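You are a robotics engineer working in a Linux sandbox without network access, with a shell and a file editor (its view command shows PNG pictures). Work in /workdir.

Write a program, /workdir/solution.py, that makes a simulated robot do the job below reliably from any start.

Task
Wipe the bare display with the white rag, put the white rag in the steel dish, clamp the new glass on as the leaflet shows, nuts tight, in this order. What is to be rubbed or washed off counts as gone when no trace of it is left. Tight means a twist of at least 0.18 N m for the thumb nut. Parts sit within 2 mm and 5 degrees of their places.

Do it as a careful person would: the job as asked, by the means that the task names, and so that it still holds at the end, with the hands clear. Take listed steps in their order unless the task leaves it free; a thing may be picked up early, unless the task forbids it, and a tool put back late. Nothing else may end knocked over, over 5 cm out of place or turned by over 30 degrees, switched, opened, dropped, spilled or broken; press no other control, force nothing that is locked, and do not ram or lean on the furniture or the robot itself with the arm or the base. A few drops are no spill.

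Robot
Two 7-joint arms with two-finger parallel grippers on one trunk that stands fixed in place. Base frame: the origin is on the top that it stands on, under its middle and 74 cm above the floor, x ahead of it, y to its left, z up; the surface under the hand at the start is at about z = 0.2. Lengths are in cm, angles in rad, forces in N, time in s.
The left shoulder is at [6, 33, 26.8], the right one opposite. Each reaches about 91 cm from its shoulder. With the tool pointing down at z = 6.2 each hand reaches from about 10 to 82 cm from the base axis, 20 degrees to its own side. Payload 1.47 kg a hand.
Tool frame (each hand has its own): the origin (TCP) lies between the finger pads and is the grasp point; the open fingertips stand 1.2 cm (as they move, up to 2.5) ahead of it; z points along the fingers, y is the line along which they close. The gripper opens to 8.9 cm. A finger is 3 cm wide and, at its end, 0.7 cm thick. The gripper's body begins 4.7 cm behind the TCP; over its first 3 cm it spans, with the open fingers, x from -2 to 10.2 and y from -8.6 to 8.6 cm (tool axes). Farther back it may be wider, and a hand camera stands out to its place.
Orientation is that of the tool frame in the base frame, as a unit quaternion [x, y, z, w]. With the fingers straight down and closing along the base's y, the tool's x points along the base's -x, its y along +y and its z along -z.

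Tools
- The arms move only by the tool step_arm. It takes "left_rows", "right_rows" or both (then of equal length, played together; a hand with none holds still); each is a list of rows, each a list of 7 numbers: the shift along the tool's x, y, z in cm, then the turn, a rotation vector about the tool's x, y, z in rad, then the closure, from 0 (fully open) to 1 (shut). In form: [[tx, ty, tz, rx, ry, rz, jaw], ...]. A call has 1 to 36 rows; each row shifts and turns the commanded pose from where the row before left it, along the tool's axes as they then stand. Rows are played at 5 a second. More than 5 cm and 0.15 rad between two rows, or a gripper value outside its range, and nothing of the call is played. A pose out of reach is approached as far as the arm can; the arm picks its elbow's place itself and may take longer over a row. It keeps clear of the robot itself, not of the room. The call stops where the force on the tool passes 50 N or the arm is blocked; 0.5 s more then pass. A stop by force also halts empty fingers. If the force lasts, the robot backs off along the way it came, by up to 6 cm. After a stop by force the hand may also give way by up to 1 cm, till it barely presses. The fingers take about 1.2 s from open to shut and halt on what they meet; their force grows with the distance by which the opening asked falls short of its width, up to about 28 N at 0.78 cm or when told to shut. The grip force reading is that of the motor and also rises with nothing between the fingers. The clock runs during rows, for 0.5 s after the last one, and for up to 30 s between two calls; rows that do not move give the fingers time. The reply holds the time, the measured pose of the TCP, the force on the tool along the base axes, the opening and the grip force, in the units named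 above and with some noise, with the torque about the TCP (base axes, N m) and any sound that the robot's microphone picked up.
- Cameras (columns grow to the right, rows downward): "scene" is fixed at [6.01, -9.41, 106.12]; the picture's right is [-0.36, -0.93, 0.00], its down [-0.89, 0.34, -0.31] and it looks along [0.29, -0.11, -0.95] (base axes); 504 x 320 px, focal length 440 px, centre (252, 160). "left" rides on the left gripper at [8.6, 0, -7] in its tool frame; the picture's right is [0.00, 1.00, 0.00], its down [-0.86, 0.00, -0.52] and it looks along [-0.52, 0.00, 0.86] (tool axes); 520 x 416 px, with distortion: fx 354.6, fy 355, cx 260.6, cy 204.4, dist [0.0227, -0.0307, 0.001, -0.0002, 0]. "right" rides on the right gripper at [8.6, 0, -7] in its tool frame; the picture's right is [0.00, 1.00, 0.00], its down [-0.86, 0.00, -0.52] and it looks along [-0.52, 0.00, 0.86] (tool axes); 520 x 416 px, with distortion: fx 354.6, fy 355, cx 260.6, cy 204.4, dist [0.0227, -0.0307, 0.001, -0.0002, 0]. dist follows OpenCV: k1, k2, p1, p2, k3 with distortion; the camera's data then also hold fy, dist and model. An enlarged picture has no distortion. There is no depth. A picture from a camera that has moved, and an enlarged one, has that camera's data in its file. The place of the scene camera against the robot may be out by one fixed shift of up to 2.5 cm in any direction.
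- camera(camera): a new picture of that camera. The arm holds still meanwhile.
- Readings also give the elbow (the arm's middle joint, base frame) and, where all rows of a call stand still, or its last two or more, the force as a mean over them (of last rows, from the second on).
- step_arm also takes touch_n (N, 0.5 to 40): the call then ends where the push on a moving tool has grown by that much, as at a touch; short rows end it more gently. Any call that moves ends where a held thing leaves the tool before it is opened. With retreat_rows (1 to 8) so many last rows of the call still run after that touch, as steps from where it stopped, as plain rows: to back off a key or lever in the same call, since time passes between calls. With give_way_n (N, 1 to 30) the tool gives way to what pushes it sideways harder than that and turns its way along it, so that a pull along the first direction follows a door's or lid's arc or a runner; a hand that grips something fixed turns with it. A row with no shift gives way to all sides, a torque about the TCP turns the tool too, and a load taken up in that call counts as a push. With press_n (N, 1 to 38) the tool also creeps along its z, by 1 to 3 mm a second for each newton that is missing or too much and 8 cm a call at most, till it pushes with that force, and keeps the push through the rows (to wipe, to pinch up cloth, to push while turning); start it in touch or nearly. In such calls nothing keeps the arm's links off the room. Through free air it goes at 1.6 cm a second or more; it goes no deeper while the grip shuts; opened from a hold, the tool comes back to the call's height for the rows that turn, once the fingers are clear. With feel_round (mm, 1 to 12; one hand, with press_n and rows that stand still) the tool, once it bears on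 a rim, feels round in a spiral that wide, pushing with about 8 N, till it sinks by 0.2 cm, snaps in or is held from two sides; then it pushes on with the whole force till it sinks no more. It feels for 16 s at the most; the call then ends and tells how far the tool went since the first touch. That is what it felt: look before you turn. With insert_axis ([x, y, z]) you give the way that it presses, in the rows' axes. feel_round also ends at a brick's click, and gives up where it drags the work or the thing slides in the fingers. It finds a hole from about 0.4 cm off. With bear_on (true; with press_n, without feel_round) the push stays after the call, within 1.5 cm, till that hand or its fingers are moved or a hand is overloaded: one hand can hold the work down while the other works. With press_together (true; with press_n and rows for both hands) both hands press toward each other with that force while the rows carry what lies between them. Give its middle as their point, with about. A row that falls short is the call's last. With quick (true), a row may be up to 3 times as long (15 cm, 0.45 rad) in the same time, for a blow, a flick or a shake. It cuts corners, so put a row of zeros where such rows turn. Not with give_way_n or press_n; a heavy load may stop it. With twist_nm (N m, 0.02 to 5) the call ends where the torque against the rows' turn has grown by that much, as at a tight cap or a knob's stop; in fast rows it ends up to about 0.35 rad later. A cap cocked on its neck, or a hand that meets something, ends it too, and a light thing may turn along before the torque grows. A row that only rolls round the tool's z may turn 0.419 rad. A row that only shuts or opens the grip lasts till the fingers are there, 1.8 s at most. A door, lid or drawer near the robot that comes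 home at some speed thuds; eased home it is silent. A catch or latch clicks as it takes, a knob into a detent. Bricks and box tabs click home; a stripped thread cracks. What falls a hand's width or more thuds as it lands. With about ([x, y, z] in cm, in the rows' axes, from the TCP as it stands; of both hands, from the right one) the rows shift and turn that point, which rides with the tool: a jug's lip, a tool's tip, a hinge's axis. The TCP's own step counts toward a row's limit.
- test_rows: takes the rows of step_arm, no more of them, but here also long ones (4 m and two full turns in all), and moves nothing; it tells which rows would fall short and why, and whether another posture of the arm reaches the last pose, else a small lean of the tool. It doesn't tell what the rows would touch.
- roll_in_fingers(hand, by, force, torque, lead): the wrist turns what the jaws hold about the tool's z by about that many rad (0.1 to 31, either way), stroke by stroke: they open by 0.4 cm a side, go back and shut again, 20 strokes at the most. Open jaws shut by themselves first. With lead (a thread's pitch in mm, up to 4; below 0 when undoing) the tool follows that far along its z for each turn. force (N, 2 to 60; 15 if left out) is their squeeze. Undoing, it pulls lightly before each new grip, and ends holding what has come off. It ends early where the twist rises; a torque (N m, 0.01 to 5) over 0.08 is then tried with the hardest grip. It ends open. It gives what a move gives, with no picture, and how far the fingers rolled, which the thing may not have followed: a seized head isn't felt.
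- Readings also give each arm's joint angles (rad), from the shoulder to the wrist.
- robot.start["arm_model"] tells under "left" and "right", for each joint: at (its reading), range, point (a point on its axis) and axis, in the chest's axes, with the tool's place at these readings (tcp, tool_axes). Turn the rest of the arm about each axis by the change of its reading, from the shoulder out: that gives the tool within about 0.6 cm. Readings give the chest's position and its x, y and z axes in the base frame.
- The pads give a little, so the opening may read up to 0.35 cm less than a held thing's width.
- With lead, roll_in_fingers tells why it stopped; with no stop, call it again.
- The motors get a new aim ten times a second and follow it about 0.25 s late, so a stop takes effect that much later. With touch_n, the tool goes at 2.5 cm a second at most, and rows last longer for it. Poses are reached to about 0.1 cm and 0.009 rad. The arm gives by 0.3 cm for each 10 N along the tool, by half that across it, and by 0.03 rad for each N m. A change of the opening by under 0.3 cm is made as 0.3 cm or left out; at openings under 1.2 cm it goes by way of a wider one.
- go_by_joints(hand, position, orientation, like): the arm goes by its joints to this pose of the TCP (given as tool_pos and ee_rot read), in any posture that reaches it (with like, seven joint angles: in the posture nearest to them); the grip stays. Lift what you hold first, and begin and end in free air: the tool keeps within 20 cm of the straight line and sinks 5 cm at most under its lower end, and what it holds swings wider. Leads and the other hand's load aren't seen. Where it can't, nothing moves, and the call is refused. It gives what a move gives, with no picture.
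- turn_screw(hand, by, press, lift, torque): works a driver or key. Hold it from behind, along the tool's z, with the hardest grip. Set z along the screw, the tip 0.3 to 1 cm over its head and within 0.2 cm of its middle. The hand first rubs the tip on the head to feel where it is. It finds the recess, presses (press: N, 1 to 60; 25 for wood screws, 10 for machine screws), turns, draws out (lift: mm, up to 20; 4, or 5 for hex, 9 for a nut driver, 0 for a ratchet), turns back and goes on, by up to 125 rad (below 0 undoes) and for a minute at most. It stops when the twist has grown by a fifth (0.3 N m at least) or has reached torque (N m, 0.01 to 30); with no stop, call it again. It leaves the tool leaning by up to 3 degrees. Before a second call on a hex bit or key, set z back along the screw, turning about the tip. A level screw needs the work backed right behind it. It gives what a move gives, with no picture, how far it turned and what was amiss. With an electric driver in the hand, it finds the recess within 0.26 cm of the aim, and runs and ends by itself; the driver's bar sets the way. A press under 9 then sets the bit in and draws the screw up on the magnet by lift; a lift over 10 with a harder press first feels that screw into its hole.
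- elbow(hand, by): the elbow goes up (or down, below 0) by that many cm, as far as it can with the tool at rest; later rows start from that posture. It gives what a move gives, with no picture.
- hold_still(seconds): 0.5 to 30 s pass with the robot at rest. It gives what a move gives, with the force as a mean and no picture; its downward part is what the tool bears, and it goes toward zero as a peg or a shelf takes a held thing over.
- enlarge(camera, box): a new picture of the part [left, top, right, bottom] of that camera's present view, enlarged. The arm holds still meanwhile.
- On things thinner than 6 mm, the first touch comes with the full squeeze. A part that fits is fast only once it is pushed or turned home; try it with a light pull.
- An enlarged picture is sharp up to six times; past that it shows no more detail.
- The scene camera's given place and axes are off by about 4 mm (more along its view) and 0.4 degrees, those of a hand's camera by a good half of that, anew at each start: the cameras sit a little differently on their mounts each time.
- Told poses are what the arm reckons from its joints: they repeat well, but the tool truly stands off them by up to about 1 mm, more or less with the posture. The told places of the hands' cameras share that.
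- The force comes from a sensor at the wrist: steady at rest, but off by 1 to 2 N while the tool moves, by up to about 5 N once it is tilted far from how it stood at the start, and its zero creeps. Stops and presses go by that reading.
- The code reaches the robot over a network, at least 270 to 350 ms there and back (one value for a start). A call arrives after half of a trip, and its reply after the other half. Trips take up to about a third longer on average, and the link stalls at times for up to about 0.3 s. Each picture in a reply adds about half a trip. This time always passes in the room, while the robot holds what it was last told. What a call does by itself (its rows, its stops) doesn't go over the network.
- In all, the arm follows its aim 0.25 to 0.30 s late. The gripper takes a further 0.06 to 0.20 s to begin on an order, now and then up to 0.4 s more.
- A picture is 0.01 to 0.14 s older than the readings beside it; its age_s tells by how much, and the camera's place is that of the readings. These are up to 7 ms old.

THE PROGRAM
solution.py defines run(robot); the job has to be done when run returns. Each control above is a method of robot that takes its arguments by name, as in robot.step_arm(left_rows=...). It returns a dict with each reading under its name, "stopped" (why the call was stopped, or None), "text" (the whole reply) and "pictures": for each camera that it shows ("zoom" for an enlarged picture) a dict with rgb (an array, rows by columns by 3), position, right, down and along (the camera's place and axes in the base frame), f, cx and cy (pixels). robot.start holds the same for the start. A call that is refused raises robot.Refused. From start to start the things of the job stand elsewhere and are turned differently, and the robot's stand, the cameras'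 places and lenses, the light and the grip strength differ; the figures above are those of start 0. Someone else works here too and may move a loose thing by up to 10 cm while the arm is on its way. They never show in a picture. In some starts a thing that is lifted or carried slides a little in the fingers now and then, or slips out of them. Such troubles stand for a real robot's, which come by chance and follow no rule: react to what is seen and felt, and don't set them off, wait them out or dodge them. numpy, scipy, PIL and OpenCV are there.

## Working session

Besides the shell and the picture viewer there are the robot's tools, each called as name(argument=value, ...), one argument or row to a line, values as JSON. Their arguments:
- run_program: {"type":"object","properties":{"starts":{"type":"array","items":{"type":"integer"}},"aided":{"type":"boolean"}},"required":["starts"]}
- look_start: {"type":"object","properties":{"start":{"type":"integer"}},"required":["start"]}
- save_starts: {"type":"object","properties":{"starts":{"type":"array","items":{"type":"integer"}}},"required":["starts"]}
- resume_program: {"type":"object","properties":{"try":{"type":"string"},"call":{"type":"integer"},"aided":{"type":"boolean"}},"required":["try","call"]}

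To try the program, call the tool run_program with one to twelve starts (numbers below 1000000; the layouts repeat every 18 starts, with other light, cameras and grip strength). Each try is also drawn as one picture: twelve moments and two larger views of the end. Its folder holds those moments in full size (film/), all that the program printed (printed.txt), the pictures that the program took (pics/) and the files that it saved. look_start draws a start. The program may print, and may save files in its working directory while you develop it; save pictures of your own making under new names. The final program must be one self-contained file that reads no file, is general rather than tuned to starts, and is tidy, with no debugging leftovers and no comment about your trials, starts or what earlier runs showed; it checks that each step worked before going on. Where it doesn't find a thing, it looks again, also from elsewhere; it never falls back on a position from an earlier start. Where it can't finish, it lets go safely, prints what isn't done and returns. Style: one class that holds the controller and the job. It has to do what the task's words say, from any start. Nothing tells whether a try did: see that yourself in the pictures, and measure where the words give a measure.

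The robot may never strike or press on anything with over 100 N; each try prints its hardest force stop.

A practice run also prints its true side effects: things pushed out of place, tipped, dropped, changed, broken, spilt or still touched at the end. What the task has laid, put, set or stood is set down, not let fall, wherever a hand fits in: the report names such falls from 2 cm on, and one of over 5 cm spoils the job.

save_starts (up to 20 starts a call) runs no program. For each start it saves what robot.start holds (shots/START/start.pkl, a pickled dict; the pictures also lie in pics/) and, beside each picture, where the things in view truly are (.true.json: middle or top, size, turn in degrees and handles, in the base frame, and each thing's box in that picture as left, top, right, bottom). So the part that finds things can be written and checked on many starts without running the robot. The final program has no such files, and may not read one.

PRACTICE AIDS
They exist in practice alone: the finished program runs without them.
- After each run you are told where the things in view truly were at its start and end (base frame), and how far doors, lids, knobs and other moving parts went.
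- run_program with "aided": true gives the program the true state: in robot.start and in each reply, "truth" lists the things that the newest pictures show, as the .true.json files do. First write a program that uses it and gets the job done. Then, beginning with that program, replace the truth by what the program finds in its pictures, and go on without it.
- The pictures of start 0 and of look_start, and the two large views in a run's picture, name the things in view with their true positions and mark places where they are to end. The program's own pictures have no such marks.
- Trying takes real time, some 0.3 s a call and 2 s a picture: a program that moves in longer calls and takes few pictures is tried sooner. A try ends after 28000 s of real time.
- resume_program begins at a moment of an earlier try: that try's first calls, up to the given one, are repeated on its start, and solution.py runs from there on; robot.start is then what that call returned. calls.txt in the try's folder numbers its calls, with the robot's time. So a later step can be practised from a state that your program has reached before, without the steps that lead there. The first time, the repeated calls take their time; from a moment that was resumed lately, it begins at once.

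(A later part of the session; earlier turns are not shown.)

```bash
cd /workdir; cat src/c_motion.py src/b_geom.py
```

```text
class Job:
    """The controller of both arms and the job that it carries out."""

    def __init__(self, robot):
        self.robot = robot
        self.state = dict(robot.start)
        self.chest = np.eye(4)
        self.chest[:3, :3] = np.transpose(self.state["chest axes"])
        self.chest[:3, 3] = self.state["chest position"]
        self.links = {hand: self.read_links(self.state["arm_model"][hand]) for hand in HANDS}
        self.postures, self.blocked = {}, []
        self.aim = {hand: self.tool(hand) for hand in HANDS}
        self.opening = dict.fromkeys(HANDS, FULL_OPENING)
        self.load = dict.fromkeys(HANDS)
        self.mount = {hand: np.eye(4) for hand in HANDS}
        self.cast = {hand: np.zeros(2) for hand in HANDS}
        self.jig, self.bounds = {}, NEAREST_BOUNDS
        self.leaflet = self.mat = self.rest = self.smear = None
        self.overview, self.things, self.undone = [], [], []

    # ------------------------------------------------------------------ readings

    def call(self, control, **arguments):
        """Use a control, keep its readings and raise the alarm if a hand has lost its load."""
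        reply = getattr(self.robot, control)(**arguments)
        self.state.update(reply)
        left_tool = "left the tool" in (reply["stopped"] or "")
        for hand, thing in self.load.items():
            if thing is not None and (left_tool or self.width(hand) < self.opening[hand] + 0.2):
                thing.pose, thing.upset = at_height(flat(self.tool(hand) @ thing.in_hand), MAT), True
                self.load[hand], self.aim[hand] = None, self.tool(hand)
                raise RuntimeError(f"the {thing.kind.name} slipped out of the fingers")
        return reply

    def tool(self, hand):
        turn = Rotation.from_quat(self.state[hand + "_ee_rot"]).as_rotvec()
        return frame(self.state[hand + "_tool_pos"], turn)

    def joints(self, hand):
        return np.array(self.state[hand + "_joint angles"], float)

    def width(self, hand):
        return self.state[hand + "_width"]

    def style(self, hand):
        return "folded" if abs(self.joints(hand)[4]) > np.pi / 2 else "upright"

    # ------------------------------------------------------------------ kinematics

    def read_links(self, model):
        axes = np.array(model["axis"]) @ self.chest[:3, :3].T
        home = frame(model["tcp"], Rotation.from_matrix(np.transpose(model["tool_axes"])).as_rotvec())
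        return Record(zero=np.array(model["at"]), limits=np.array(model["range"]), home=self.chest @ home,
                      points=apply(self.chest, model["point"]),
                      axes=axes / np.linalg.norm(axes, axis=1, keepdims=True))

    def chain(self, hand, joints):
        """The tool's pose at these joint angles, and a point on and the direction of each axis."""
        links = self.links[hand]
        turn, shift, points, axes = np.eye(3), np.zeros(3), [], []
        for point, axis, angle in zip(links.points, links.axes, joints - links.zero):
            points.append(turn @ point + shift)
            axes.append(turn @ axis)
            turn = turn @ cv2.Rodrigues(axis * angle)[0]
            shift = points[-1] - turn @ point
        moved = np.eye(4)
        moved[:3, :3], moved[:3, 3] = turn, shift
        return moved @ links.home, np.array(points), np.array(axes)

    def polar(self, hand, pose):
        """Distance and bearing of a pose from the arm's column."""
        x, y = pose[:2, 3] - self.links[hand].points[0, :2]
        return np.hypot(x, y), np.arctan2(y, x)

    def from_polar(self, hand, radius, bearing, z):
        x, y = self.links[hand].points[0, :2] + radius * np.array([np.cos(bearing), np.sin(bearing)])
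        return pointing_down(x, y, z, bearing)

    def solve(self, hand, pose, joints, twist):
        """Joint angles for the pose, from a guess, with the forearm's twist held; None if out of reach."""
        joints = np.array(joints, float)
        for _ in range(25):
            tool, points, axes = self.chain(hand, joints)
            turn = cv2.Rodrigues(pose[:3, :3] @ tool[:3, :3].T)[0].ravel()
            error = np.r_[(pose[:3, 3] - tool[:3, 3]) / 20, turn, twist - joints[4]]
            if np.abs(error).max() < 1e-3:
                return joints
            jacobian = np.r_[np.cross(axes, tool[:3, 3] - points).T / 20, axes.T, np.eye(7)[4:5]]
            step = np.linalg.solve(jacobian.T @ jacobian + 1e-4 * np.eye(7), jacobian.T @ error)
            joints += step * min(1.0, 0.5 / np.abs(step).max())
        return None

    def posture(self, hand, style, pose):
        """The joint angles with which the arm takes a pose in that style; None if it cannot."""
        key = (hand, style, *np.round(pose[:3, 3] * 2), *np.round(pose[:3, 2], 2))
        if key not in self.postures:
            self.postures[key] = self.arm_posture(hand, style, pose)
        if self.postures[key] is None:
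            return None
        joints = self.postures[key].copy()
        roll = self.chain(hand, joints)[0][:3, :3].T @ pose[:3, 0]
        axis = self.links[hand].axes[6] @ self.links[hand].home[:3, 2]
        joints[6] = wrap(joints[6] + np.sign(axis) * np.arctan2(roll[1], roll[0]))
        return joints if abs(joints[6]) < self.links[hand].limits[6, 1] - 0.15 else None

    def arm_posture(self, hand, style, pose):
        radius, bearing = self.polar(hand, pose)
        swing = bearing * np.sign(self.links[hand].axes[0, 2])
        if style == "folded":
            seed, twists = [swing + 0.7, 0.6, -1.0, 1.9, -2.5, -0.95, 0.0], (-2.5, -2.25, -2.75)
        else:
            seed, twists = [swing, 0.0, 0.0, 2.2, 0.0, 0.9, 0.0], (np.interp(radius, (24, 34), (-0.6, 0)),)
        low, high = self.links[hand].limits[:6].T
        for twist in twists:
            joints = seed
            for share in (0.0, 0.5):
                on_the_way = self.from_polar(hand, 40 + share * (radius - 40), bearing, pose[2, 3])
                joints = None if joints is None else self.solve(hand, on_the_way, joints, twist)
            if joints is not None:
                roll = self.chain(hand, joints)[0][:3, :3].T @ pose[:3, 0]
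                unrolled = pose @ frame(turn=(0, 0, -np.arctan2(roll[1], roll[0])))
                joints = self.solve(hand, unrolled, joints, twist)
            if joints is not None and np.all((joints[:6] > low + 0.05) & (joints[:6] < high - 0.05)):
                if joints[3] > 0.62:
                    return joints
        return None

    def clearance(self, hand, joints, opening, load=None):
        """The least distance of arm, hand and load from columns, mast, wall, leaflet and what is on the bench."""
        tool, points, _ = self.chain(hand, joints)
        side = opening / 2
        balls = [(0, 0, -9, 4.5), (9.5, 0, -8.5, 3.5), (4.5, 0, -11, 3.0)]
        for sign in (-1, 1):
            balls += [(0, sign * (side + 2.2), -5, 2.0), (0, sign * (side + 0.6), fingertip(opening) - 1, 1.2)]
        if load is not None:
            half = load.kind.size[0] / 2
            reach = np.arange(0, half, 3.0)
            balls += [(*apply(load.in_hand, (x, 0, 0)), 2.0) for x in np.r_[reach - half + 1, half - 1 - reach]]
        balls = np.array(balls, float)
        centres, radii = apply(tool, balls[:, :3]), balls[:, 3]
        column = COLUMN_RADIUS + np.interp(tool[2, 3], (2.0, 5.4), (1.9, 0.0))
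        gaps = [np.hypot(*(centres[:, :2] - self.links[other].points[0, :2]).T) - radii - column for other in HANDS]
        links = np.r_[points[[3, 5, 6]], [(points[3] + points[5]) / 2], apply(tool, [(0, 0, -27)])]
        girths = np.array([7.0, 5.5, 4.5, 6.0, 5.0])
        stock, wall = self.bounds
        gaps.append(np.maximum(stock - links[:, 0], links[:, 2] - STOCK.height) - girths)
        gaps.append((links[:, 2] - girths - STUD.tip)[[0, 1, 3]])
        centres, radii = np.r_[centres, links], np.r_[radii, girths]
        x, y, z = centres.T
        gaps.append(np.hypot(x + 2, y) - radii - 4)
        gaps.append(np.maximum(np.hypot(np.maximum(x - 7, 0), y) - 3, z - 9) - radii)
        gaps.append(y - wall - radii)
        if self.leaflet is not None:
            along, deep, high = apply(inverse(self.leaflet), centres).T
            outside = np.array([np.abs(along) - LEAFLET.width / 2, high - LEAFLET.height,
                                high * np.cos(LEAFLET.slope) - deep * np.sin(LEAFLET.slope)])
            gaps.append(np.hypot(np.maximum(outside[0], 0), np.maximum(outside[1:].max(0), 0))
                        + np.minimum(outside.max(0), 0) - radii - 0.7)
        return float(np.concatenate(gaps).min())

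    def room_at(self, arm, pose, opening, load=None):
        """The clearance with which the arm takes a pose and the hovering pose above it."""
        if any(hand == arm[0] and apart(pose, other) < 3 and pose[:3, 0] @ other[:3, 0] > 0.9
               for hand, other in self.blocked):
            return -np.inf
        room = np.inf
        for z in {pose[2, 3], max(pose[2, 3], HOVER)}:
            joints = self.posture(*arm, at_height(pose, z))
            if joints is None:
                return -np.inf
            room = min(room, self.clearance(arm[0], joints, opening, load))
        return room

    # ------------------------------------------------------------------ moving

    def path_is_clear(self, hand, start, end):
        """Whether the straight way in joint space stays clear and does not sag."""
        def height(joints):
            tool = self.chain(hand, joints)[0]
            return tool[2, 3] - (0 if load is None else abs(tool[2, 0]) * load.kind.size[0] / 2)

        opening, load = self.width(hand), self.load[hand]
        floor = min(HOVER, height(start), height(end)) - 0.6
        needed = min(0.5, *(self.clearance(hand, joints, opening, load) for joints in (start, end))) - 0.3
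        way = np.linspace(start, end, 4 + int(np.abs(end - start).max() / 0.12))[1:-1]
        return all(height(joints) >= floor and self.clearance(hand, joints, opening, load) >= needed for joints in way)

    def detours(self, hand, style, start, end):
        """Lists of postures by way of which an arm might get from start to end, the plainest first."""
        first, last = (self.chain(hand, joints)[0] for joints in (start, end))
        (r0, b0), (r1, b1) = self.polar(hand, first), self.polar(hand, last)
        top = max(first[2, 3], last[2, 3])
        for rise in (1.5, 5.0, 10.0):
            for radius in ((r0 + r1) / 2, 32.0, 26.0, 38.0):
                for stops in ([((b0 + b1) / 2, 0.5)], [(b0, 0), (b1, 1)], [(b0, 0), (b0, 1), (b1, 1)],
                              [(b0, 0), (b1, 0), (b1, 1)]):
                    way = [self.posture(hand, style, self.from_polar(hand, radius, bearing, top + rise))
                           for bearing, _ in stops]
                    yield [None if joints is None else np.r_[joints[:6], start[6] + share * (end[6] - start[6])]
                           for joints, (_, share) in zip(way, stops)]
            line = np.linspace(at_height(first, top + rise)[:3, 3], at_height(last, top + rise)[:3, 3], 6)
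            yield [self.solve(hand, frame(place, turn_of(self.chain(hand, joints)[0])), joints, joints[4])
                   for place, joints in zip(line, np.linspace(start, end, 6))][1:-1]

    def route(self, hand, style, start, end):
        """Postures that lead from start to end: straight, or by way of a roomier place."""
        for way in itertools.chain([[]], self.detours(hand, style, start, end)):
            roomy = all(joints is not None and self.clearance(hand, joints, self.width(hand), self.load[hand]) > 0.5
                        for joints in way)
            if roomy and all(self.path_is_clear(hand, a, b) for a, b in zip([start, *way], [*way, end])):
                return [*way, end]
        return None

    def hop(self, hand, joints, pose=None):
        """Go to a posture by the joints, in pieces if it is far. False if the robot refuses."""
        start = self.joints(hand)
        pieces = int(np.abs(joints - start)[[0, 1, 3, 4, 5]].max() / 1.3) + 1
        for piece in range(1, pieces + 1):
            like = start + (joints - start) * piece / pieces
            aim = pose if piece == pieces and pose is not None else self.chain(hand, like)[0]
            try:
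                reply = self.call("go_by_joints", hand=hand, position=aim[:3, 3].tolist(), like=like.tolist(),
                                  orientation=Rotation.from_matrix(aim[:3, :3]).as_quat().tolist())
            except self.robot.Refused:
                return False
            self.aim[hand] = self.tool(hand) if reply["stopped"] else aim
            if reply["stopped"]:
                return False
        return True

    def change_style(self, hand, style):
        """Fold or unfold the wrist, high up in the open."""
        station = self.from_polar(hand, 32.0, -0.25, 33.0) @ frame(turn=(0, 0, -1.3))
        if not self.travel((hand, self.style(hand)), station):
            return False
        start, end = self.joints(hand), self.posture(hand, style, station)
        return all(self.hop(hand, start + share * (end - start)) for share in (0.3, 0.7, 1.0))

    def travel(self, arm, pose):
        """Bring the tool to a pose in free air, over the top of everything. False if there is no way."""
        hand, style = arm
        end = self.posture(hand, style, pose)
        if end is None:
            return False
        if style == self.style(hand) and np.allclose(self.aim[hand], pose):
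            return True
        self.rise(hand)
        if style != self.style(hand) and not self.change_style(hand, style):
            return False
        way = self.route(hand, style, self.joints(hand), end)
        if way is None:
            return False
        return all(self.hop(hand, joints) for joints in way[:-1]) and self.hop(hand, end, pose)

    def rise(self, hand):
        if self.tool(hand)[2, 3] < HOVER - 0.5:
            self.slide(hand, at_height(self.aim[hand], HOVER))

    def go(self, arm, pose):
        """Send the other arm out of the way and this one to a pose in free air."""
        self.park("left" if arm[0] == "right" else "right")
        if not self.travel(arm, pose):
            self.blocked.append((arm[0], pose))
            raise RuntimeError(f"the {arm[0]} arm could not get to its place")

    def park(self, hand):
        """Take the arm, and a folded arm's elbow too, out of the other one's way."""
        style = self.style(hand)
        place = pointing_down(*PARKING[hand, style], 0.0)
        if apart(self.tool(hand), place) < 2:
            return
        if not self.travel((hand, style), place):
            self.rise(hand)
        elif style == "folded":
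            tucked = self.solve(hand, place, self.joints(hand), -2.85)
            if tucked is not None:
                self.hop(hand, tucked, place)

    def rows(self, hand, start, end, step):
        """Rows for step_arm that lead straight from one pose to another."""
        shift, turn = end[:3, 3] - start[:3, 3], turn_of(inverse(start) @ end)
        count = int(max(1, np.ceil(np.linalg.norm(shift) / step), np.ceil(np.linalg.norm(turn) / 0.12)))
        jaw = float(np.clip(1 - self.opening[hand] / FULL_OPENING, 0, 1))
        axes = [(start @ frame(turn=turn * row / count))[:3, :3] for row in range(count)]
        return [[*map(float, shift @ turned / count), *map(float, turn / count), jaw] for turned in axes]

    def slide(self, hand, pose, step=2.0, **options):
        """Move the tool straight to a pose; returns why it stopped on the way, if it did.

        The rows start from the commanded pose, which is steadier than the measured one.
        """
        start, stopped = self.aim[hand], None
        rows = self.rows(hand, start, pose, step)
        while rows and not stopped:
            stopped = self.call("step_arm", **{hand + "_rows": rows[:36]}, **options)["stopped"]
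            rows = rows[36:]
        way, got = pose[:3, 3] - start[:3, 3], self.tool(hand)[:3, 3]
        if stopped:
            pose = frame(way * (way @ (got - pose[:3, 3])) / max(way @ way, 1e-9)) @ pose
        self.aim[hand] = pose if np.linalg.norm(got - pose[:3, 3]) < 0.4 else self.tool(hand)
        return stopped

    def lower(self, hand, z, step=0.2, force=4.0):
        """Sink to a height, or till the tool touches something; returns whether it did."""
        return bool(self.slide(hand, at_height(self.aim[hand], z), step, touch_n=force))

    def grip(self, hand, opening):
        """Move the fingers and return the opening at which they end."""
        self.opening[hand] = opening
        self.slide(hand, self.aim[hand])
        return self.width(hand)


def wrap(angle):
    return (angle + np.pi) % (2 * np.pi) - np.pi


def frame(position=(0, 0, 0), turn=(0, 0, 0)):
    """The pose with this position and rotation vector."""
    pose = np.eye(4)
    pose[:3, :3] = cv2.Rodrigues(np.array(turn, float))[0]
    pose[:3, 3] = position
    return pose


def level(x, y, z, heading=0.0):
    """The pose of something that lies flat."""
    return frame((x, y, z), (0, 0, heading))


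def pointing_down(x, y, z, heading):
    """A tool pose with the fingers down and the hand's camera on the side of heading."""
    return level(x, y, z, heading) @ frame(turn=(np.pi, 0, 0))


def lifted(pose, by):
    return frame((0, 0, by)) @ pose


def at_height(pose, z):
    return lifted(pose, z - pose[2, 3])


def heading_of(pose):
    return float(np.arctan2(pose[1, 0], pose[0, 0]))


def flat(pose):
    return level(*pose[:3, 3], heading_of(pose))


def tilt_of(pose):
    return float(np.arccos(min(1.0, abs(pose[2, 2]))))


def turn_of(pose):
    return Rotation.from_matrix(pose[:3, :3]).as_rotvec()


def inverse(pose):
    return np.linalg.inv(pose)


def apply(pose, points):
    return np.asarray(points, float) @ pose[:3, :3].T + pose[:3, 3]


def apart(a, b):
    """The level distance between two poses."""
    return float(np.hypot(*(a[:2, 3] - b[:2, 3])))


def distance_to(outline, points):
    """How far level points lie outside an outline; below zero within it."""
    corners = np.reshape(outline, (-1, 2))
    sides = np.roll(corners, -1, 0) - corners
    ways = points[..., None, :] - corners
    share = np.clip((ways * sides).sum(-1) / np.maximum((sides ** 2).sum(-1), 1e-9), 0, 1)
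    distance = np.linalg.norm(ways - share[..., None] * sides, axis=-1).min(-1)
    crosses = (ways[..., 1] < 0) != (ways[..., 1] < sides[:, 1])
    ahead = (ways[..., 0] * sides[:, 1] < ways[..., 1] * sides[:, 0]) == (sides[:, 1] > 0)
    return np.where((crosses & ahead).sum(-1) % 2, -distance, distance)


def fingertip(opening):
    """How far the fingertips stand ahead of the TCP; they swing on links of 5.5 cm."""
    return np.sqrt(5.5 ** 2 - (3.5465 - (FULL_OPENING - opening) / 2) ** 2) - 3.004


def mounted(view, mount):
    """The camera's true pose, given how it sits off its told place on the tool."""
    return view.tool @ mount @ inverse(view.tool) @ view.told


def project(view, points, camera=None):
    """The pixels at which points of the base frame are seen."""
    seen = apply(inverse(view.camera if camera is None else camera), points)
    depth = np.maximum(seen[..., 2], 0.1)
    x, y = seen[..., 0] / depth, seen[..., 1] / depth
    k1, k2, p1, p2, k3 = view.lens
    r = np.minimum(x * x + y * y, 1.2)
    scale = 1 + r * (k1 + r * (k2 + r * k3))
    bent = [x * scale + 2 * p1 * x * y + p2 * (r + 2 * x * x), y * scale + p1 * (r + 2 * y * y) + 2 * p2 * x * y]
    return np.stack(bent, -1) * view.focal + view.centre
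```

```bash
cd /workdir; ls runs | tail -30; grep -h -o "the nut could not be turned.*" runs/*/printed.txt | sort | uniq -c; grep -h "roll_in_fingers" runs/038_472/printed.txt | cut -c1-400
```

```text
036_start450
036_start451
036_start452
036_start453
036_start454
036_start455
037_start450
037_start451
037_start453
037_start456
037_start457
037_start458
037_start459
037_start460
037_start461
037_start462
037_start463
037_start464
038_start465
038_start466
038_start467
038_start468
038_start469
038_start470
038_start471
038_start472
038_start473
038_start474
038_start475
038_start476
      1 the nut could not be turned: it turns too hard, or the strokes slip, at about 0.21 N m.
      1 the nut could not be turned: it turns too hard, or the strokes slip, at about 0.22 N m.
      1 the nut could not be turned: it turns too hard, or the strokes slip, at about 0.25 N m.
      1 the nut could not be turned: it turns too hard, or the strokes slip, at about 0.26 N m.grep: runs/038_472/printed.txt: No such file or directory
```

```bash
cd /workdir; cat dev/harness.py; cat dev/resume.py; cat dev/p2.py; cat dev/off.py
```

```text
import sys,pickle,time,os; sys.path.insert(0,os.path.dirname(os.path.abspath(__file__)))
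from job import *
import job as J
np.set_printoptions(precision=2,suppress=True,linewidth=200)
NAMES={'rag':'white rag','dish':'steel dish','end guide':'end guide','display':'bare display','glass':'cover glass','pad':'silicone pad','pressure plate':'pressure plate','washer':'nylon washer','nut':'thumb nut'}
def P(T): return '(%.2f %.2f %.2f %.1f° t%.1f)'%(*T[:3,3],np.degrees(heading_of(T)),np.degrees(tilt_of(T)))
class Dev(Job):
    count=0; tag='v'; skip=(); first=0; last=99; after=False; drops={}
    def __init__(s,robot):
        s.rng=np.random.default_rng(int(sum(np.asarray(p['rgb']).sum() for p in robot.start.get('pictures',{}).values()))); s.truth={}; s.t0=time.time(); s.seen=[]
        super().__init__(robot); s.note(robot.start)
    def note_truth(s,r):
        s.seen=r.get('truth') or []
        for t in s.seen:
            c=t.get('centre') or t.get('top'); s.truth[(t['name'],)+tuple(np.round(np.array(c[:2])/4))]=t
    def true(s,kind,pose):
        c=[t for t in s.seen if t['name']==NAMES.get(kind.name) and 'centre' in t]
        if not c: return ''
        t=min(c,key=lambda t:np.hypot(*(np.array(t['centre'][:2])-pose[:2,3])))
        return 'TRUE %s %s y%s t%s'%(t['centre'][:2],t.get('foot_top_z'),t.get('yaw'),t.get('tilt'))
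    def say(s,*a): print('[%6.1f|%5.0f]'%(s.state['time'],time.time()-s.t0),*a)
    def call(s,control,**a):
        try: r=super().call(control,**a)
        except s.robot.Refused as e:
            s.say('   REFUSED',control,str(e)[:200],{k:np.round(v,2).tolist() for k,v in a.items() if k in('position','like')}); raise
        except RuntimeError:
            s.say('   LOST in',control,s.state['stopped'],[s.state[h+'_tool_pos'] for h in HANDS],[s.width(h) for h in HANDS]); raise
        if control=='go_by_joints':
            d=np.abs(s.joints(a['hand'])-a['like']).max()
            if d>0.25: s.say('   posture off',d.round(2),np.array(a['like']),s.joints(a['hand']))
        if control=='roll_in_fingers': s.say('   roll',a['hand'],a['by'],r.get('fingers rolled'),r.get('strokes'),r['stopped'],P(s.tool(a['hand'])))
        elif r['stopped'] and not('touch_n' in a and 'as much as was asked' in r['stopped']): s.say('   STOPPED',control,r['stopped'][:200])
        if 'feel_round' in a: s.say('   FELT',{k:v for k,v in r.items() if not k.startswith(('left','right','chest','text','pict','time','stopped','truth'))})
        return r
    def look(s,hand):
        v=super().look(hand); s.count+=1
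        d={k:getattr(v,k) for k in('hand','tool','opening','told','focal','centre','lens','arms')}
        d.update(rgb=v.rgb.astype(np.uint8),truth=list(s.truth.values()),now=s.seen,time=s.state['time'],mount=s.mount[hand],leaflet=s.leaflet,jig=s.jig.get(hand),aim=s.aim[hand],cast=v.cast)
        d['load']=None if s.load[hand] is None else (s.load[hand].kind.name,s.load[hand].in_hand)
        pickle.dump(d,open(f'v{s.count:03d}_{s.tag}_{sys._getframe(1).f_code.co_name}.pkl','wb'))
        return v
    def persist(s,step,*a):
        k=[x.kind.name.split()[-1] for x in a if hasattr(x,'kind')]
        s.tag=k[0] if k else step.__name__.split('_')[-1]
        s.nstep=getattr(s,'nstep',-1)+1
        if s.nstep<s.first or s.nstep>s.last or step.__name__ in s.skip or (k and k[0] in s.skip): return True
        pickle.dump({n:getattr(s,n) for n in('things','jig','mount','cast','leaflet','mat','rest','smear','aim','opening','links','chest','state')}|{'state':{n:v for n,v in s.state.items() if n not in('pictures','text','truth')}},open(f'state{s.nstep:02d}.st','wb'))
        if s.after:
            s.after=False; h=max(HANDS,key=lambda h:apart(s.tool(h),level(*PARKING[h,s.style(h)]))); a[0].pose=at_height(flat(s.tool(h)),MAT); a[0].upset=True
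        s.say('==',step.__name__,*k,'#%d'%s.nstep); s.t1=s.state['time']+100*(step.__name__=='wipe_display'); s.late=0; ok=super().persist(step,*a)
        if s.drops and not ok and s.nstep>2 and step.__name__ not in('recover','park'):
            print('Not done',step.__name__,*k); s.lenient=True; s.t1=s.state['time']; super().persist(s.recover); return True
        if step.__name__=='measure_jig': h=a[0][0]; s.say('  jig',P(s.jig[h]),s.mount[h][:3,3],np.degrees(turn_of(s.mount[h])))
        if step.__name__=='survey': s.say('  leaflet',s.leaflet is not None and P(s.leaflet))
        return ok
    def note(s,thing,found=None):
        if found is None: return s.note_truth(thing)
        ok=super().note(thing,found); found=sorted(found,key=lambda x:-x.score-x.support); who=sys._getframe(1).f_code.co_name
        s.say('  '+who,s.count,thing.kind.name,ok,P(thing.pose) if thing.pose is not None else None,' '.join('%.2f+%.2f/%.2f'%(x.score,x.support,x.seen) for x in found[:3]),[round(x.area) for x in found if hasattr(x,'area')] or '',s.true(thing.kind,thing.pose) if who!='survey' and thing.pose is not None else '')
        return ok
    def confirm(s,thing,view):
        ok=super().confirm(thing,view)
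        if thing.examined: f=FITS[-1]; s.say('  verify',s.count,ok,P(f.pose),'%.2f/%.2f'%(f.support,f.seen))
        return ok
    def search(s,thing):
        if s.drops and s.state['time']-s.t1>s.cap: raise RuntimeError('time')
        return super().search(thing)
    lenient=False
    def fetch(s,*a):
        if s.drops and s.state['time']-s.t1>s.cap: raise RuntimeError('time')
        return super().fetch(*a)
    cap=330
    def take(s,thing,plan):
        s.say('  take',plan.arm,P(plan.pose),'open %.1f merit %.2f'%(plan.opening,plan.merit),'off %.1f'%-plan.in_hand[0,3],'FEEL'*int(plan.feel),'RELAY'*plan.relay); super().take(thing,plan)
        if not thing.kind.soft and s.rng.random()<s.drops.get(thing.kind.name.split()[-1],0) and not getattr(thing,'dropped',0):
            thing.dropped=1; h=plan.arm[0]; share=s.rng.choice([0,0,.3,.6,1.0]); p=s.tool(h).copy(); j=s.jig[h]
            p[:2,3]+=share*((j[:2,3]+s.rng.normal(0,2,2) if not thing.kind.soft else s.all_of(DISPLAY)[0].pose[:2,3])-p[:2,3])
            if share: s.travel(plan.arm,p)
            else: s.slide(h,lifted(s.aim[h],-s.rng.uniform(0,3)))
            s.say('  DROP',share,P(s.tool(h))); QUIET.append(1)
            jaw=max(0,1-(thing.kind.size[1]*(not thing.kind.soft)+0.8+2*thing.kind.soft)/8.89); was=1-s.opening[h]/8.89
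            way=j[:3,3]-s.tool(h)[:3,3]; way[2]=0; way=(way/np.linalg.norm(way))@s.tool(h)[:3,:3]*(s.rng.uniform(0.5,3) if 0<share<1 else 0)
            rows=[[*map(float,way),0,0,0,float(np.clip(x,0,1))] for x in (was,jaw,jaw,jaw)]
            s.robot.step_arm(**{h+'_rows':rows}); s.call('hold_still',seconds=0.6) if 0 else None
            s.state.update(s.robot.hold_still(seconds=0.6)); s.aim[h]=s.tool(h); s.slide(h,s.aim[h])
    def go(s,arm,pose):
        h=arm[0]; t=s.load[h]
        if t is not None and t.kind.soft and 'rag' in s.drops:
            if not hasattr(s,'when'): s.when=[int(s.rng.choice([0,0,1,2,3,4])),int(s.rng.integers(8,14))]; s.gone=0
            s.gone+=1
            if s.gone-1 in s.when:
                s.rise(h); a=s.tool(h); share=s.rng.choice([0,0,.2,.5,.8,1.0]); p=a.copy(); p[:3,3]+=share*(pose[:3,3]-a[:3,3])
                if share: s.travel(arm,p)
                s.say('  DROP',s.gone-1,share,P(s.tool(h))); QUIET.append(1); s.t1+=200
                s.robot.step_arm(**{h+'_rows':[[0,0,0,0,0,0,0.35]]*5})
                s.state.update(s.robot.hold_still(seconds=0.6)); s.aim[h]=s.tool(h); s.slide(h,s.aim[h])
        return super().go(arm,pose)
    def grip(s,hand,o):
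        w=super().grip(hand,o)
        if w>o+0.15 or sys._getframe(1).f_code.co_name=='take': s.say('  grip',w,s.state[hand+'_grasp_force'],P(s.tool(hand)),s.state[hand+'_wrist_force'])
        return w
    def lower(s,hand,z,*a,**k):
        t=super().lower(hand,z,*a,**k); L=s.load[hand]
        if t or L: s.say('  lower to %.2f'%z,'touch' if t else 'free','%.2f'%s.tool(hand)[2,3],'part %.2f'%(s.tool(hand)@L.in_hand)[2,3] if L else '')
        return t
    def check_hold(s,hand):
        L=s.load[hand]; before=L.in_hand
        try: return super().check_hold(hand)
        finally:
            f=HELD[-1]; s.say('  hold',s.count,P(inverse(before)@inverse(s.tool(hand))@f.raw),'%.2f/%.2f'%(f.support,f.seen),'at',P(f.raw),s.true(L.kind,f.raw))
    def sits_at(s,thing,hand,goal):
        ok=super().sits_at(thing,hand,goal); f=FITS[-1]
        s.say('  sits',s.count,ok,P(inverse(goal)@f.pose),'%.2f/%.2f'%(f.support,f.seen),s.true(thing.kind,goal)); return ok or s.lenient or bool(set(s.skip)&set('display glass pad plate washer'.split()))
    def inspect_face(s,d):
        arm,face=super().inspect_face(d); np.save(f'face{s.count:03d}.npy',face)
        if s.smear is not None: s.faces=getattr(s,'faces',[])+[face]; s.say('  smear %.3f %.3f'%(smear_left(s.smear,face),smear_left(s.smear,np.min(s.faces,0))))
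        return arm,face
    def set_upright(s,t,plan):
        s.say('  RIGHT',plan.arm,'goal',P(plan.goal),np.round(s.posture(*plan.arm,plan.goal@inverse(plan.in_hand)),2)); super().set_upright(t,plan); s.t1+=40
    def plan_pull(s,t):
        p=super().plan_pull(t); s.say('  PULL',p and (p.arm,P(p.pose),p.shift[:2,3])); s.t1+=20; return p
    def put_aside(s,arm,goals=None):
        t=s.load[arm[0]]; super().put_aside(arm,goals); s.say('  aside',P(t.pose))
QUIET=[];SEEN=[];HELD=[];FITS=[]
def _wrap():
    a,b,c=J.sightings,J.held_pose,J.fit
    def sightings(*x,**k): r=a(*x,**k); SEEN.extend(r); SEEN.sort(key=lambda s:-s.score-s.support); return r
    def held_pose(*x,**k): r=b(*x,**k); r.raw=r.pose; HELD.append(r); return r
    def fit(*x,**k): r=c(*x,**k); FITS[:]=[r]; return r
    J.sightings,J.held_pose,J.fit=sightings,held_pose,fit
class Spy:
    def __init__(s,r): s.r=r; s.job=None
    def __getattr__(s,n):
        a=getattr(s.r,n)
        if n in('camera','enlarge'):
            def f(**k):
                r=a(**k); s.job.note(r); return r
            return f
        return a
class Tee:
    def __init__(s): s.f=open('log.txt','w',buffering=1); s.o=sys.stdout; s.on=False
    def write(s,t):
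        s.f.write(t)
        if t.startswith(('Not done','The job')) or (t.startswith('Mishap') and not QUIET): s.o.write(t+'\n')
    def flush(s): pass
def make(robot,cls=Dev):
    sys.stdout=Tee(); _wrap()
    sp=Spy(robot); j=cls(sp); sp.job=j; return j
def load(f):
    d=pickle.load(open(f,'rb')); d['rgb']=d['rgb'].astype(np.float32); return Record(**d)
import sys,pickle,base64,zlib,os,re
S={}
for f in sys.argv[1].split():
    after=f.endswith('+'); f=f.rstrip('+')
    if ':' in f: r,n=f.split(':'); f='runs/%s_start%s/state%02d.st'%(*r.split('_'),int(n))
    d=pickle.load(open(f,'rb')); t=d['state']['time']
    for x in d['things']: x.kind=x.kind.name
    C=[l.split() for l in open(os.path.dirname(f)+'/calls.txt') if re.match(r'\d+ ',l)]
    call=[c for c in C if abs(float(c[1])-t)<0.5][-1]
    if after: call=[c for c in C if float(c[1])>t and 'hold_still' in ' '.join(c)][0]
    print(f,'resume call',call[0],'time',call[1],file=sys.stderr)
    S[float(call[1])]=(base64.b64encode(zlib.compress(pickle.dumps(d))),int(f[-5:-3]),after)
print(f"""
def run(robot):
    import base64,zlib
    S={S!r}
    blob,first,after=S[min(S,key=lambda t:abs(t-robot.start['time']))]
    d=pickle.loads(zlib.decompress(base64.b64decode(blob)))
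    class R:
        start=dict(d['state'])
        def __getattr__(s,n): return getattr(robot,n)
    j=make(R()); vars(j).update(d); j.first=first; j.skip={sys.argv[2].split()!r}; j.drops=dict({sys.argv[3]})
    j.last=j.first+{int(os.environ.get('STEPS',99))}-1
    kinds={{k.name:k for k in (BED,RAG,DISH,GUIDE,DISPLAY,GLASS,PAD,PLATE,WASHER,NUT)}}
    for t in j.things: t.kind=kinds[t.kind]
    if after:
        j.state.update(robot.hold_still(seconds=0.5)); j.after=True; j.lenient=True
        for h in HANDS: j.aim[h]=j.tool(h); j.opening[h]=j.width(h)
    j.run()
""")
from off import *
import __main__,time
rng=np.random.default_rng(1)
def state(f):
    d=pickle.load(open(f,'rb')); j=offjob(); vars(j).update(d)
    for t in j.things: t.kind=KINDS[t.kind.name]
    return j
if __name__=='__main__':
  R=[]
  for run in (420,421,424,426,429,430):
    j=state(f'/workdir/runs/028_start{run}/state12.st'); t=j.all_of(NUT)[0]
    for k in range(8):
        x,y=rng.uniform(20,50),j.jig['right'][1,3]+rng.uniform(-42,40)
        if min(distance_to(o,np.array([x,y])) for o,_ in j.obstacles(t))<1.4: continue
        flip=k%2; t.pose=level(x,y,0.2+(0.45 if flip else 1.35),rng.uniform(-3,3))@frame(turn=(0,np.pi/(2-flip),0))@inverse(NUT.middle); t.examined=True
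        t0=time.time(); p=j.plan_righting(t); t1=time.time()-t0
        if p is None: q=j.plan_pull(t); print(run,'%.0f %.0f'%(x,y),flip,'none',len(j.grasps(t,NUT.offsets)),'pull',q and q.shift[:2,3],'%.0fs'%t1); continue
        a=j.posture(*p.arm,at_height(p.pose,HOVER)); h=p.arm[0]; j.load[h]=Record(kind=NUT,in_hand=p.in_hand); j.state[h+'_width']=2.7; out=[]
        for z in (HOVER,):
            b=j.posture(*p.arm,at_height(p.goal@inverse(p.in_hand),z)); w=None if b is None else j.route(*p.arm,a,b); out.append('x' if b is None else w and len(w)); w=j.route(*p.arm,b,j.posture(*p.arm,pointing_down(*PARKING[p.arm],0))); out.append(w and len(w))
        j.load[h]=None; print(run,'%.0f %.0f'%(x,y),flip,p.arm,P(p.goal),out,'%.0fs'%t1)
from harness import *
import glob,os
START=pickle.load(open('/workdir/shots/0/start.pkl','rb'))
class Fake:
    start=START
    class Refused(Exception): pass
KINDS={k.name:k for k in (BED,RAG,DISH,GUIDE,DISPLAY,GLASS,PAD,PLATE,WASHER,NUT)}
def offjob():
    return Job(Fake())
def dload(j,f):
    v=load(f)
    if not hasattr(v,'arms'):
        v.arms={h:(pointing_down(0,-200,0,0) if h=='right' else pointing_down(0,200,0,0),np.array([j.links[h].points[0]]+[(0,300,0)]*6,float)) for h in HANDS}
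    if hasattr(v,'mount'): j.mount[v.hand]=v.mount; j.leaflet=v.leaflet; j.cast[v.hand]=v.cast
    j.load[v.hand]=Record(kind=KINDS.get(v.load[0],PAD),in_hand=v.load[1]) if v.load else None
    v.file=f
    return j.develop(v)
def truths(v,kind,now=False):
    if kind is BED:
        r=[t for t in v.truth if t['name']=='white rag'][0]['centre']; return [level(round(r[0]-10.9),round(r[1]+6.4),1.4,np.pi/2)]
    return [level(*t['centre'][:2],np.mean(t.get('foot_top_z',[.2,2.1]))-kind.size[2]/2,np.radians(t.get('yaw',0))+(np.pi if kind is GUIDE else 0)) for t in (v.now if now else v.truth) if t['name']==NAMES[kind.name]]
def draw(v,kind,pose,im=None,sc=1):
    if im is None: im=cv2.resize(np.ascontiguousarray(np.clip(v.rgb*1.3,0,255)[...,::-1]).astype(np.uint8),None,fx=sc,fy=sc,interpolation=cv2.INTER_CUBIC)
    e=find_edges(v,kind,pose,0.05)
    for p,w,o,s in zip(project(v,apply(pose,e.points)),e.weight,e.offset,e.seen):
        cv2.circle(im,tuple(np.round(((p+.5)*sc-.5)*8).astype(int)),8,(0,255,0) if w>0.15 and abs(o)<1.2 else (0,0,255) if s else (255,0,255),-1,cv2.LINE_AA,3)
    return im
def grid(ims,cols,f='/workdir/dev/m.png'):
    ims=list(ims)
    while len(ims)%cols: ims.append(ims[0]*0)
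    cv2.imwrite(f,np.vstack([np.hstack(ims[i:i+cols]) for i in range(0,len(ims),cols)]))
RUNS=sorted(glob.glob('/workdir/runs/01[78]_*'))
```

```bash
cd /workdir; grep -l "the nut could not be turned" runs/*/log.txt; for f in $(grep -l "the nut could not be turned" runs/*/log.txt); do echo == $f; grep -B2 -A6 "the nut could not be turned" $f | cut -c1-260; done; grep -h " roll " runs/03*/log.txt | sed -e 's/.*roll \(left\|right\) [0-9.]* [-0-9.]* [0-9None]* //' -e 's/(.*//' | sort | uniq -c | sort -rn | head -20
```

```text
runs/022_start119/log.txt
runs/024_start159/log.txt
runs/027_start408/log.txt
runs/027_start411/log.txt
runs/038_start472/log.txt
runs/038_start475/log.txt
== runs/022_start119/log.txt
[ 927.7| 2028] == secure_nut nut
[ 964.6| 2085]    roll right 31.0 4.294 4 it turns too hard, or the strokes slip, at about 0.22 N m (27.98 -29.62 6.96 12.7° t0.2)
Mishap: the nut could not be turned: it turns too hard, or the strokes slip, at about 0.22 N m.
[ 987.9| 2117]    roll right 31.0 0.489 2 the twist at the wrist rose to the torque asked for (27.98 -29.64 7.13 60.3° t0.1)
[ 989.2| 2120]   sits 67 True (0.02 0.01 0.11 0.0° t0.5) 0.94/1.00 TRUE [28.0, -29.6] [4.2, 5.6] y-8.0 t0
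[ 989.2| 2120] == secure_nut nut
[1009.7| 2147]    roll right 31.0 0.017 2 the twist at the wrist rose to the torque asked for (27.96 -10.57 6.98 88.9° t0.0)
[1011.0| 2149]   sits 68 True (0.03 0.01 0.08 -0.0° t0.2) 0.96/1.00 TRUE [28.0, -10.4] [4.2, 5.6] y112.0 t0
[1011.0| 2149] == recover
== runs/024_start159/log.txt
[ 903.9| 1868] == secure_nut nut #16
[ 940.8| 1935]    roll right 31.0 2.513 4 it turns too hard, or the strokes slip, at about 0.26 N m (27.96 -29.55 7.02 85.2° t0.4)
Mishap: the nut could not be turned: it turns too hard, or the strokes slip, at about 0.26 N m.
[ 961.8| 1969]    roll right 31.0 0.017 2 the twist at the wrist rose to the torque asked for (27.96 -29.68 7.11 82.7° t0.0)
[ 963.1| 1973]   sits 65 True (-0.01 -0.03 0.15 -0.0° t0.3) 0.90/1.00 TRUE [28.0, -29.6] [4.3, 5.7] y-120.0 t0
[ 963.1| 1973] == secure_nut nut #17
[ 982.8| 2005]    roll right 31.0 0.017 2 the twist at the wrist rose to the torque asked for (27.99 -10.49 7.00 84.0° t0.1)
[ 984.1| 2007]   sits 66 True (-0.01 0.03 0.13 0.0° t0.3) 0.83/1.00 TRUE [28.0, -10.4] [4.2, 5.6] y-163.0 t0
[ 984.1| 2007] == recover #18
== runs/027_start408/log.txt
[ 860.8| 1851] == secure_nut nut #16
[ 896.7| 1920]    roll right 31.0 2.356 4 it turns too hard, or the strokes slip, at about 0.21 N m (28.05 -24.57 6.98 95.4° t0.2)
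Mishap: the nut could not be turned: it turns too hard, or the strokes slip, at about 0.21 N m.
[ 920.9| 1962]    roll right 31.0 1.449 3 the twist at the wrist rose to the torque asked for (28.08 -24.60 7.07 0.3° t0.2)
[ 922.2| 1965]   sits 65 True (-0.02 -0.03 0.15 -0.0° t0.7) 0.94/1.00 TRUE [28.0, -24.6] [4.2, 5.7] y158.0 t0
[ 922.2| 1965] == secure_nut nut #17
[ 953.7| 2010]    roll right 31.0 1.082 3 the twist at the wrist rose to the torque asked for (27.88 -5.35 6.83 -178.7° t0.1)
[ 954.9| 2013]   sits 66 True (0.05 0.02 0.12 0.0° t0.5) 0.98/1.00 TRUE [28.0, -5.4] [4.2, 5.6] y160.0 t0
[ 954.9| 2013] == recover #18
== runs/027_start411/log.txt
[1250.7| 2502] == secure_nut nut #16
[1286.6| 2572]    roll right 31.0 2.513 4 it turns too hard, or the strokes slip, at about 0.25 N m (27.99 -29.62 6.94 85.9° t0.1)
Mishap: the nut could not be turned: it turns too hard, or the strokes slip, at about 0.25 N m.
[1307.7| 2607]    roll right 31.0 0.017 2 the twist at the wrist rose to the torque asked for (28.03 -29.56 7.06 81.8° t0.2)
[1309.1| 2611]   sits 101 True (-0.01 0.03 0.16 -0.0° t0.2) 0.90/1.00 TRUE [28.0, -29.6] [4.3, 5.7] y-121.0 t0
[1309.1| 2611] == secure_nut nut #17
[1328.3| 2641]    roll right 31.0 0.017 2 the twist at the wrist rose to the torque asked for (28.03 -10.36 6.87 86.2° t0.1)
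[1329.7| 2643]   sits 102 True (0.04 -0.00 0.13 -0.0° t0.2) 0.75/1.00 TRUE [28.0, -10.4] [4.2, 5.6] y19.0 t0
[1329.7| 2643] == recover #18
== runs/038_start472/log.txt
[ 873.5| 1162] == secure_nut nut #16
[ 905.5| 1214]    roll right 31.0 2.67 4 it turns too hard, or the strokes slip, at about 0.25 N m (27.99 -34.57 7.17 105.5° t0.3)
Mishap: the nut could not be turned: it turns too hard, or the strokes slip, at about 0.25 N m.
[ 941.9| 1273]    roll right 31.0 2.618 4 the twist at the wrist rose to the torque asked for (28.01 -34.64 7.12 118.8° t0.1)
[ 943.1| 1276]   sits 68 True (0.01 -0.00 0.06 0.0° t0.2) 0.98/1.00 TRUE [28.0, -34.6] [4.2, 5.6] y95.0 t0
[ 943.1| 1276] == secure_nut nut #17
[ 965.5| 1307]    roll right 31.0 0.646 2 the twist at the wrist rose to the torque asked for (28.01 -15.47 7.07 98.5° t0.2)
[ 966.8| 1310]   sits 69 True (0.01 -0.02 0.06 -0.0° t0.1) 0.96/1.00 TRUE [28.0, -15.4] [4.2, 5.6] y-148.0 t0
[ 966.8| 1310] == recover #18
== runs/038_start475/log.txt
[1035.5| 1340] == secure_nut nut #16
[1071.6| 1401]    roll right 31.0 3.211 4 it turns too hard, or the strokes slip, at about 0.26 N m (28.00 -24.60 7.08 74.7° t0.3)
Mishap: the nut could not be turned: it turns too hard, or the strokes slip, at about 0.26 N m.
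[1092.9| 1432]    roll right 31.0 0.175 2 the twist at the wrist rose to the torque asked for (27.98 -24.65 7.11 74.7° t0.1)
[1094.1| 1434]   sits 77 True (-0.01 0.00 0.10 0.0° t0.2) 0.96/1.00 TRUE [28.0, -24.6] [4.3, 5.7] y97.0 t0
[1094.1| 1434] == secure_nut nut #17
[1115.4| 1466]    roll right 31.0 0.646 2 the twist at the wrist rose to the torque asked for (28.01 -5.48 6.81 101.9° t0.2)
[1116.6| 1469]   sits 78 True (0.02 0.01 0.07 0.0° t0.2) 0.96/1.00 TRUE [28.0, -5.4] [4.2, 5.6] y-145.0 t0
[1116.6| 1469] == recover #18
    101 None 
     72 the twist at the wrist rose to the torque asked for 
      1 it turns too hard, or the strokes slip, at about 0.26 N m 
      1 it turns too hard, or the strokes slip, at about 0.25 N m 
```

```bash
cd /workdir; python3 - <<'E'
import glob,re,collections
C=collections.Counter(); n=0
for f in sorted(glob.glob('runs/0*/log.txt')):
    L=open(f).read().split('\n')
    for i,l in enumerate(L):
        if l.startswith('Mishap') and 'slipped' in l and not any('DROP' in x for x in L[max(0,i-5):i]):
            C[l]+=1; print(f[5:-8],l[8:40],'|',L[i-1][:150])
print(C)
E
```

```text
021_start1 the glass slipped out of the fin | [ 324.9|  737]    LOST in go_by_joints stopped (right hand): the held thing left the tool; the commanded pose is now the measured one [[27.99, 47.92, 
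024_start134 the washer slipped out of the fi | [ 405.5| 1101]    LOST in go_by_joints stopped (right hand): the held thing left the tool; the commanded pose is now the measured one [[28.01, 48.01, 
024_start141 the display slipped out of the f | [ 256.3|  870]    LOST in go_by_joints stopped (right hand): the held thing left the tool; the commanded pose is now the measured one [[28.03, 47.89, 
024_start159 the washer slipped out of the fi | [ 437.6| 1148]    LOST in step_arm stopped in row 4 (right hand): the held thing left the tool; the commanded pose is now the measured one [[28.02, 47
026_start305 the end guide slipped out of the | [ 128.4|  202]    LOST in step_arm stopped in row 4 (right hand): the held thing left the tool; the commanded pose is now the measured one [[28.06, 47
026_start306 the nut slipped out of the finge | [ 398.9|  631]    LOST in go_by_joints stopped (right hand): the held thing left the tool; the commanded pose is now the measured one [[28.0, 47.98, 2
026_start311 the glass slipped out of the fin | [ 220.5|  340]    LOST in step_arm stopped in row 3 (right hand): the held thing left the tool; the commanded pose is now the measured one [[27.95, 47
026_start311 the glass slipped out of the fin | [ 240.7|  363]    LOST in step_arm stopped in row 3 (right hand): the held thing left the tool; the commanded pose is now the measured one [[27.95, 47
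026_start311 the glass slipped out of the fin | [ 260.4|  385]    LOST in step_arm stopped in row 3 (right hand): the held thing left the tool; the commanded pose is now the measured one [[27.94, 47
026_start311 the glass slipped out of the fin | [ 280.3|  410]    LOST in step_arm stopped in row 3 (right hand): the held thing left the tool; the commanded pose is now the measured one [[27.95, 47
026_start311 the glass slipped out of the fin | [ 301.1|  435]    LOST in step_arm stopped in row 3 (right hand): the held thing left the tool; the commanded pose is now the measured one [[27.95, 47
026_start313 the pressure plate slipped out o | [ 604.3|  934]    LOST in step_arm stopped in row 4 (right hand): the held thing left the tool; the commanded pose is now the measured one [[27.98, 48
026_start313 the pressure plate slipped out o | [ 621.5|  952]    LOST in step_arm stopped in row 4 (right hand): the held thing left the tool; the commanded pose is now the measured one [[27.98, 48
026_start313 the pressure plate slipped out o | [ 639.3|  971]    LOST in step_arm stopped in row 4 (right hand): the force on the tool passed its limit at 50 N (the readings are from after the stop
026_start313 the pressure plate slipped out o | [ 659.8|  993]    LOST in step_arm stopped in row 4 (right hand): the held thing left the tool; the commanded pose is now the measured one [[27.98, 48
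026_start313 the pressure plate slipped out o | [ 678.5| 1014]    LOST in step_arm stopped in row 4 (right hand): the held thing left the tool; the commanded pose is now the measured one [[27.98, 48
027_start401 the display slipped out of the f | [ 253.4|  901]    LOST in step_arm stopped in row 4 (right hand): the held thing left the tool; the commanded pose is now the measured one [[28.0, 47.
027_start403 the pad slipped out of the finge | [ 321.7| 1099]    LOST in go_by_joints stopped (right hand): the held thing left the tool; the commanded pose is now the measured one [[27.96, 48.01, 
027_start407 the washer slipped out of the fi | [ 408.8| 1244]    LOST in go_by_joints stopped (right hand): the held thing left the tool; the commanded pose is now the measured one [[27.99, 48.02, 
027_start407 the washer slipped out of the fi | [ 457.8| 1322]    LOST in go_by_joints stopped (right hand): the held thing left the tool; the commanded pose is now the measured one [[27.99, 48.02, 
027_start409 the end guide slipped out of the | [ 220.8|  843]    LOST in step_arm stopped in row 4 (right hand): the held thing left the tool; the commanded pose is now the measured one [[28.02, 47
027_start410 the display slipped out of the f | [ 264.8|  989]    LOST in step_arm stopped in row 4 (right hand): the held thing left the tool; the commanded pose is now the measured one [[28.01, 47
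027_start411 the pressure plate slipped out o | [ 363.0| 1107]    LOST in step_arm stopped in row 7 (right hand): the held thing left the tool; the commanded pose is now the measured one [[28.0, 48.
027_start411 the washer slipped out of the fi | [ 793.2| 1856]    LOST in go_by_joints stopped (right hand): the held thing left the tool; the commanded pose is now the measured one [[27.97, 48.07, 
028_start424 the display slipped out of the f | [ 314.5|  433]    LOST in go_by_joints stopped (left hand): the held thing left the tool; the commanded pose is now the measured one [[28.94, -5.43, 1
028_start425 the display slipped out of the f | [ 217.8|  358]    LOST in go_by_joints stopped (left hand): the held thing left the tool; the commanded pose is now the measured one [[24.88, -9.55, 1
028_start428 the glass slipped out of the fin | [ 279.6|  427]    LOST in step_arm stopped in row 3 (right hand): the held thing left the tool; the commanded pose is now the measured one [[28.01, 48
028_start430 the end guide slipped out of the | [ 132.5|  202]    LOST in go_by_joints stopped (right hand): the held thing left the tool; the commanded pose is now the measured one [[28.11, 47.99, 
036_start447 the pad slipped out of the finge | [ 407.9| 1229]    LOST in go_by_joints stopped (right hand): the held thing left the tool; the commanded pose is now the measured one [[28.03, 47.97, 
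036_start447 the washer slipped out of the fi | [ 504.4| 1339]    LOST in step_arm stopped in row 11 (right hand): the held thing left the tool; the commanded pose is now the measured one [[28.03, 4
036_start453 the pressure plate slipped out o | [ 979.8| 3613]    LOST in step_arm stopped in row 4 (right hand): the held thing left the tool; the commanded pose is now the measured one [[28.06, 47
036_start453 the pressure plate slipped out o | [1027.9| 3665]    LOST in step_arm stopped in row 4 (right hand): the held thing left the tool; the commanded pose is now the measured one [[28.06, 47
038_start470 the display slipped out of the f | [ 191.4|  262]    LOST in step_arm stopped in row 4 (right hand): the held thing left the tool; the commanded pose is now the measured one [[28.08, 47
038_start470 the display slipped out of the f | [ 227.5|  309]    LOST in go_by_joints stopped (left hand): the held thing left the tool; the commanded pose is now the measured one [[34.06, -7.32, 1
038_start470 the display slipped out of the f | [ 400.6|  554]    LOST in go_by_joints stopped (left hand): the held thing left the tool; the commanded pose is now the measured one [[31.77, -12.49, 
038_start472 the pad slipped out of the finge | [ 234.9|  309]    LOST in go_by_joints stopped (right hand): the held thing left the tool; the commanded pose is now the measured one [[28.05, 47.98, 
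038_start476 the display slipped out of the f | [ 221.5|  298]    LOST in step_arm stopped in row 4 (left hand): the held thing left the tool; the commanded pose is now the measured one [[23.94, -0.
038_start476 the pad slipped out of the finge | [ 475.2|  624]    LOST in go_by_joints stopped (right hand): the held thing left the tool; the commanded pose is now the measured one [[28.02, 47.95, 
Counter({'Mishap: the display slipped out of the fingers.': 9, 'Mishap: the pressure plate slipped out of the fingers.': 8, 'Mishap: the glass slipped out of the fingers.': 7, 'Mishap: the washer slipped out of the fingers.': 6, 'Mishap: the pad slipped out of the fingers.': 4, 'Mishap: the end guide slipped out of the fingers.': 3, 'Mishap: the nut slipped out of the fingers.': 1})
```

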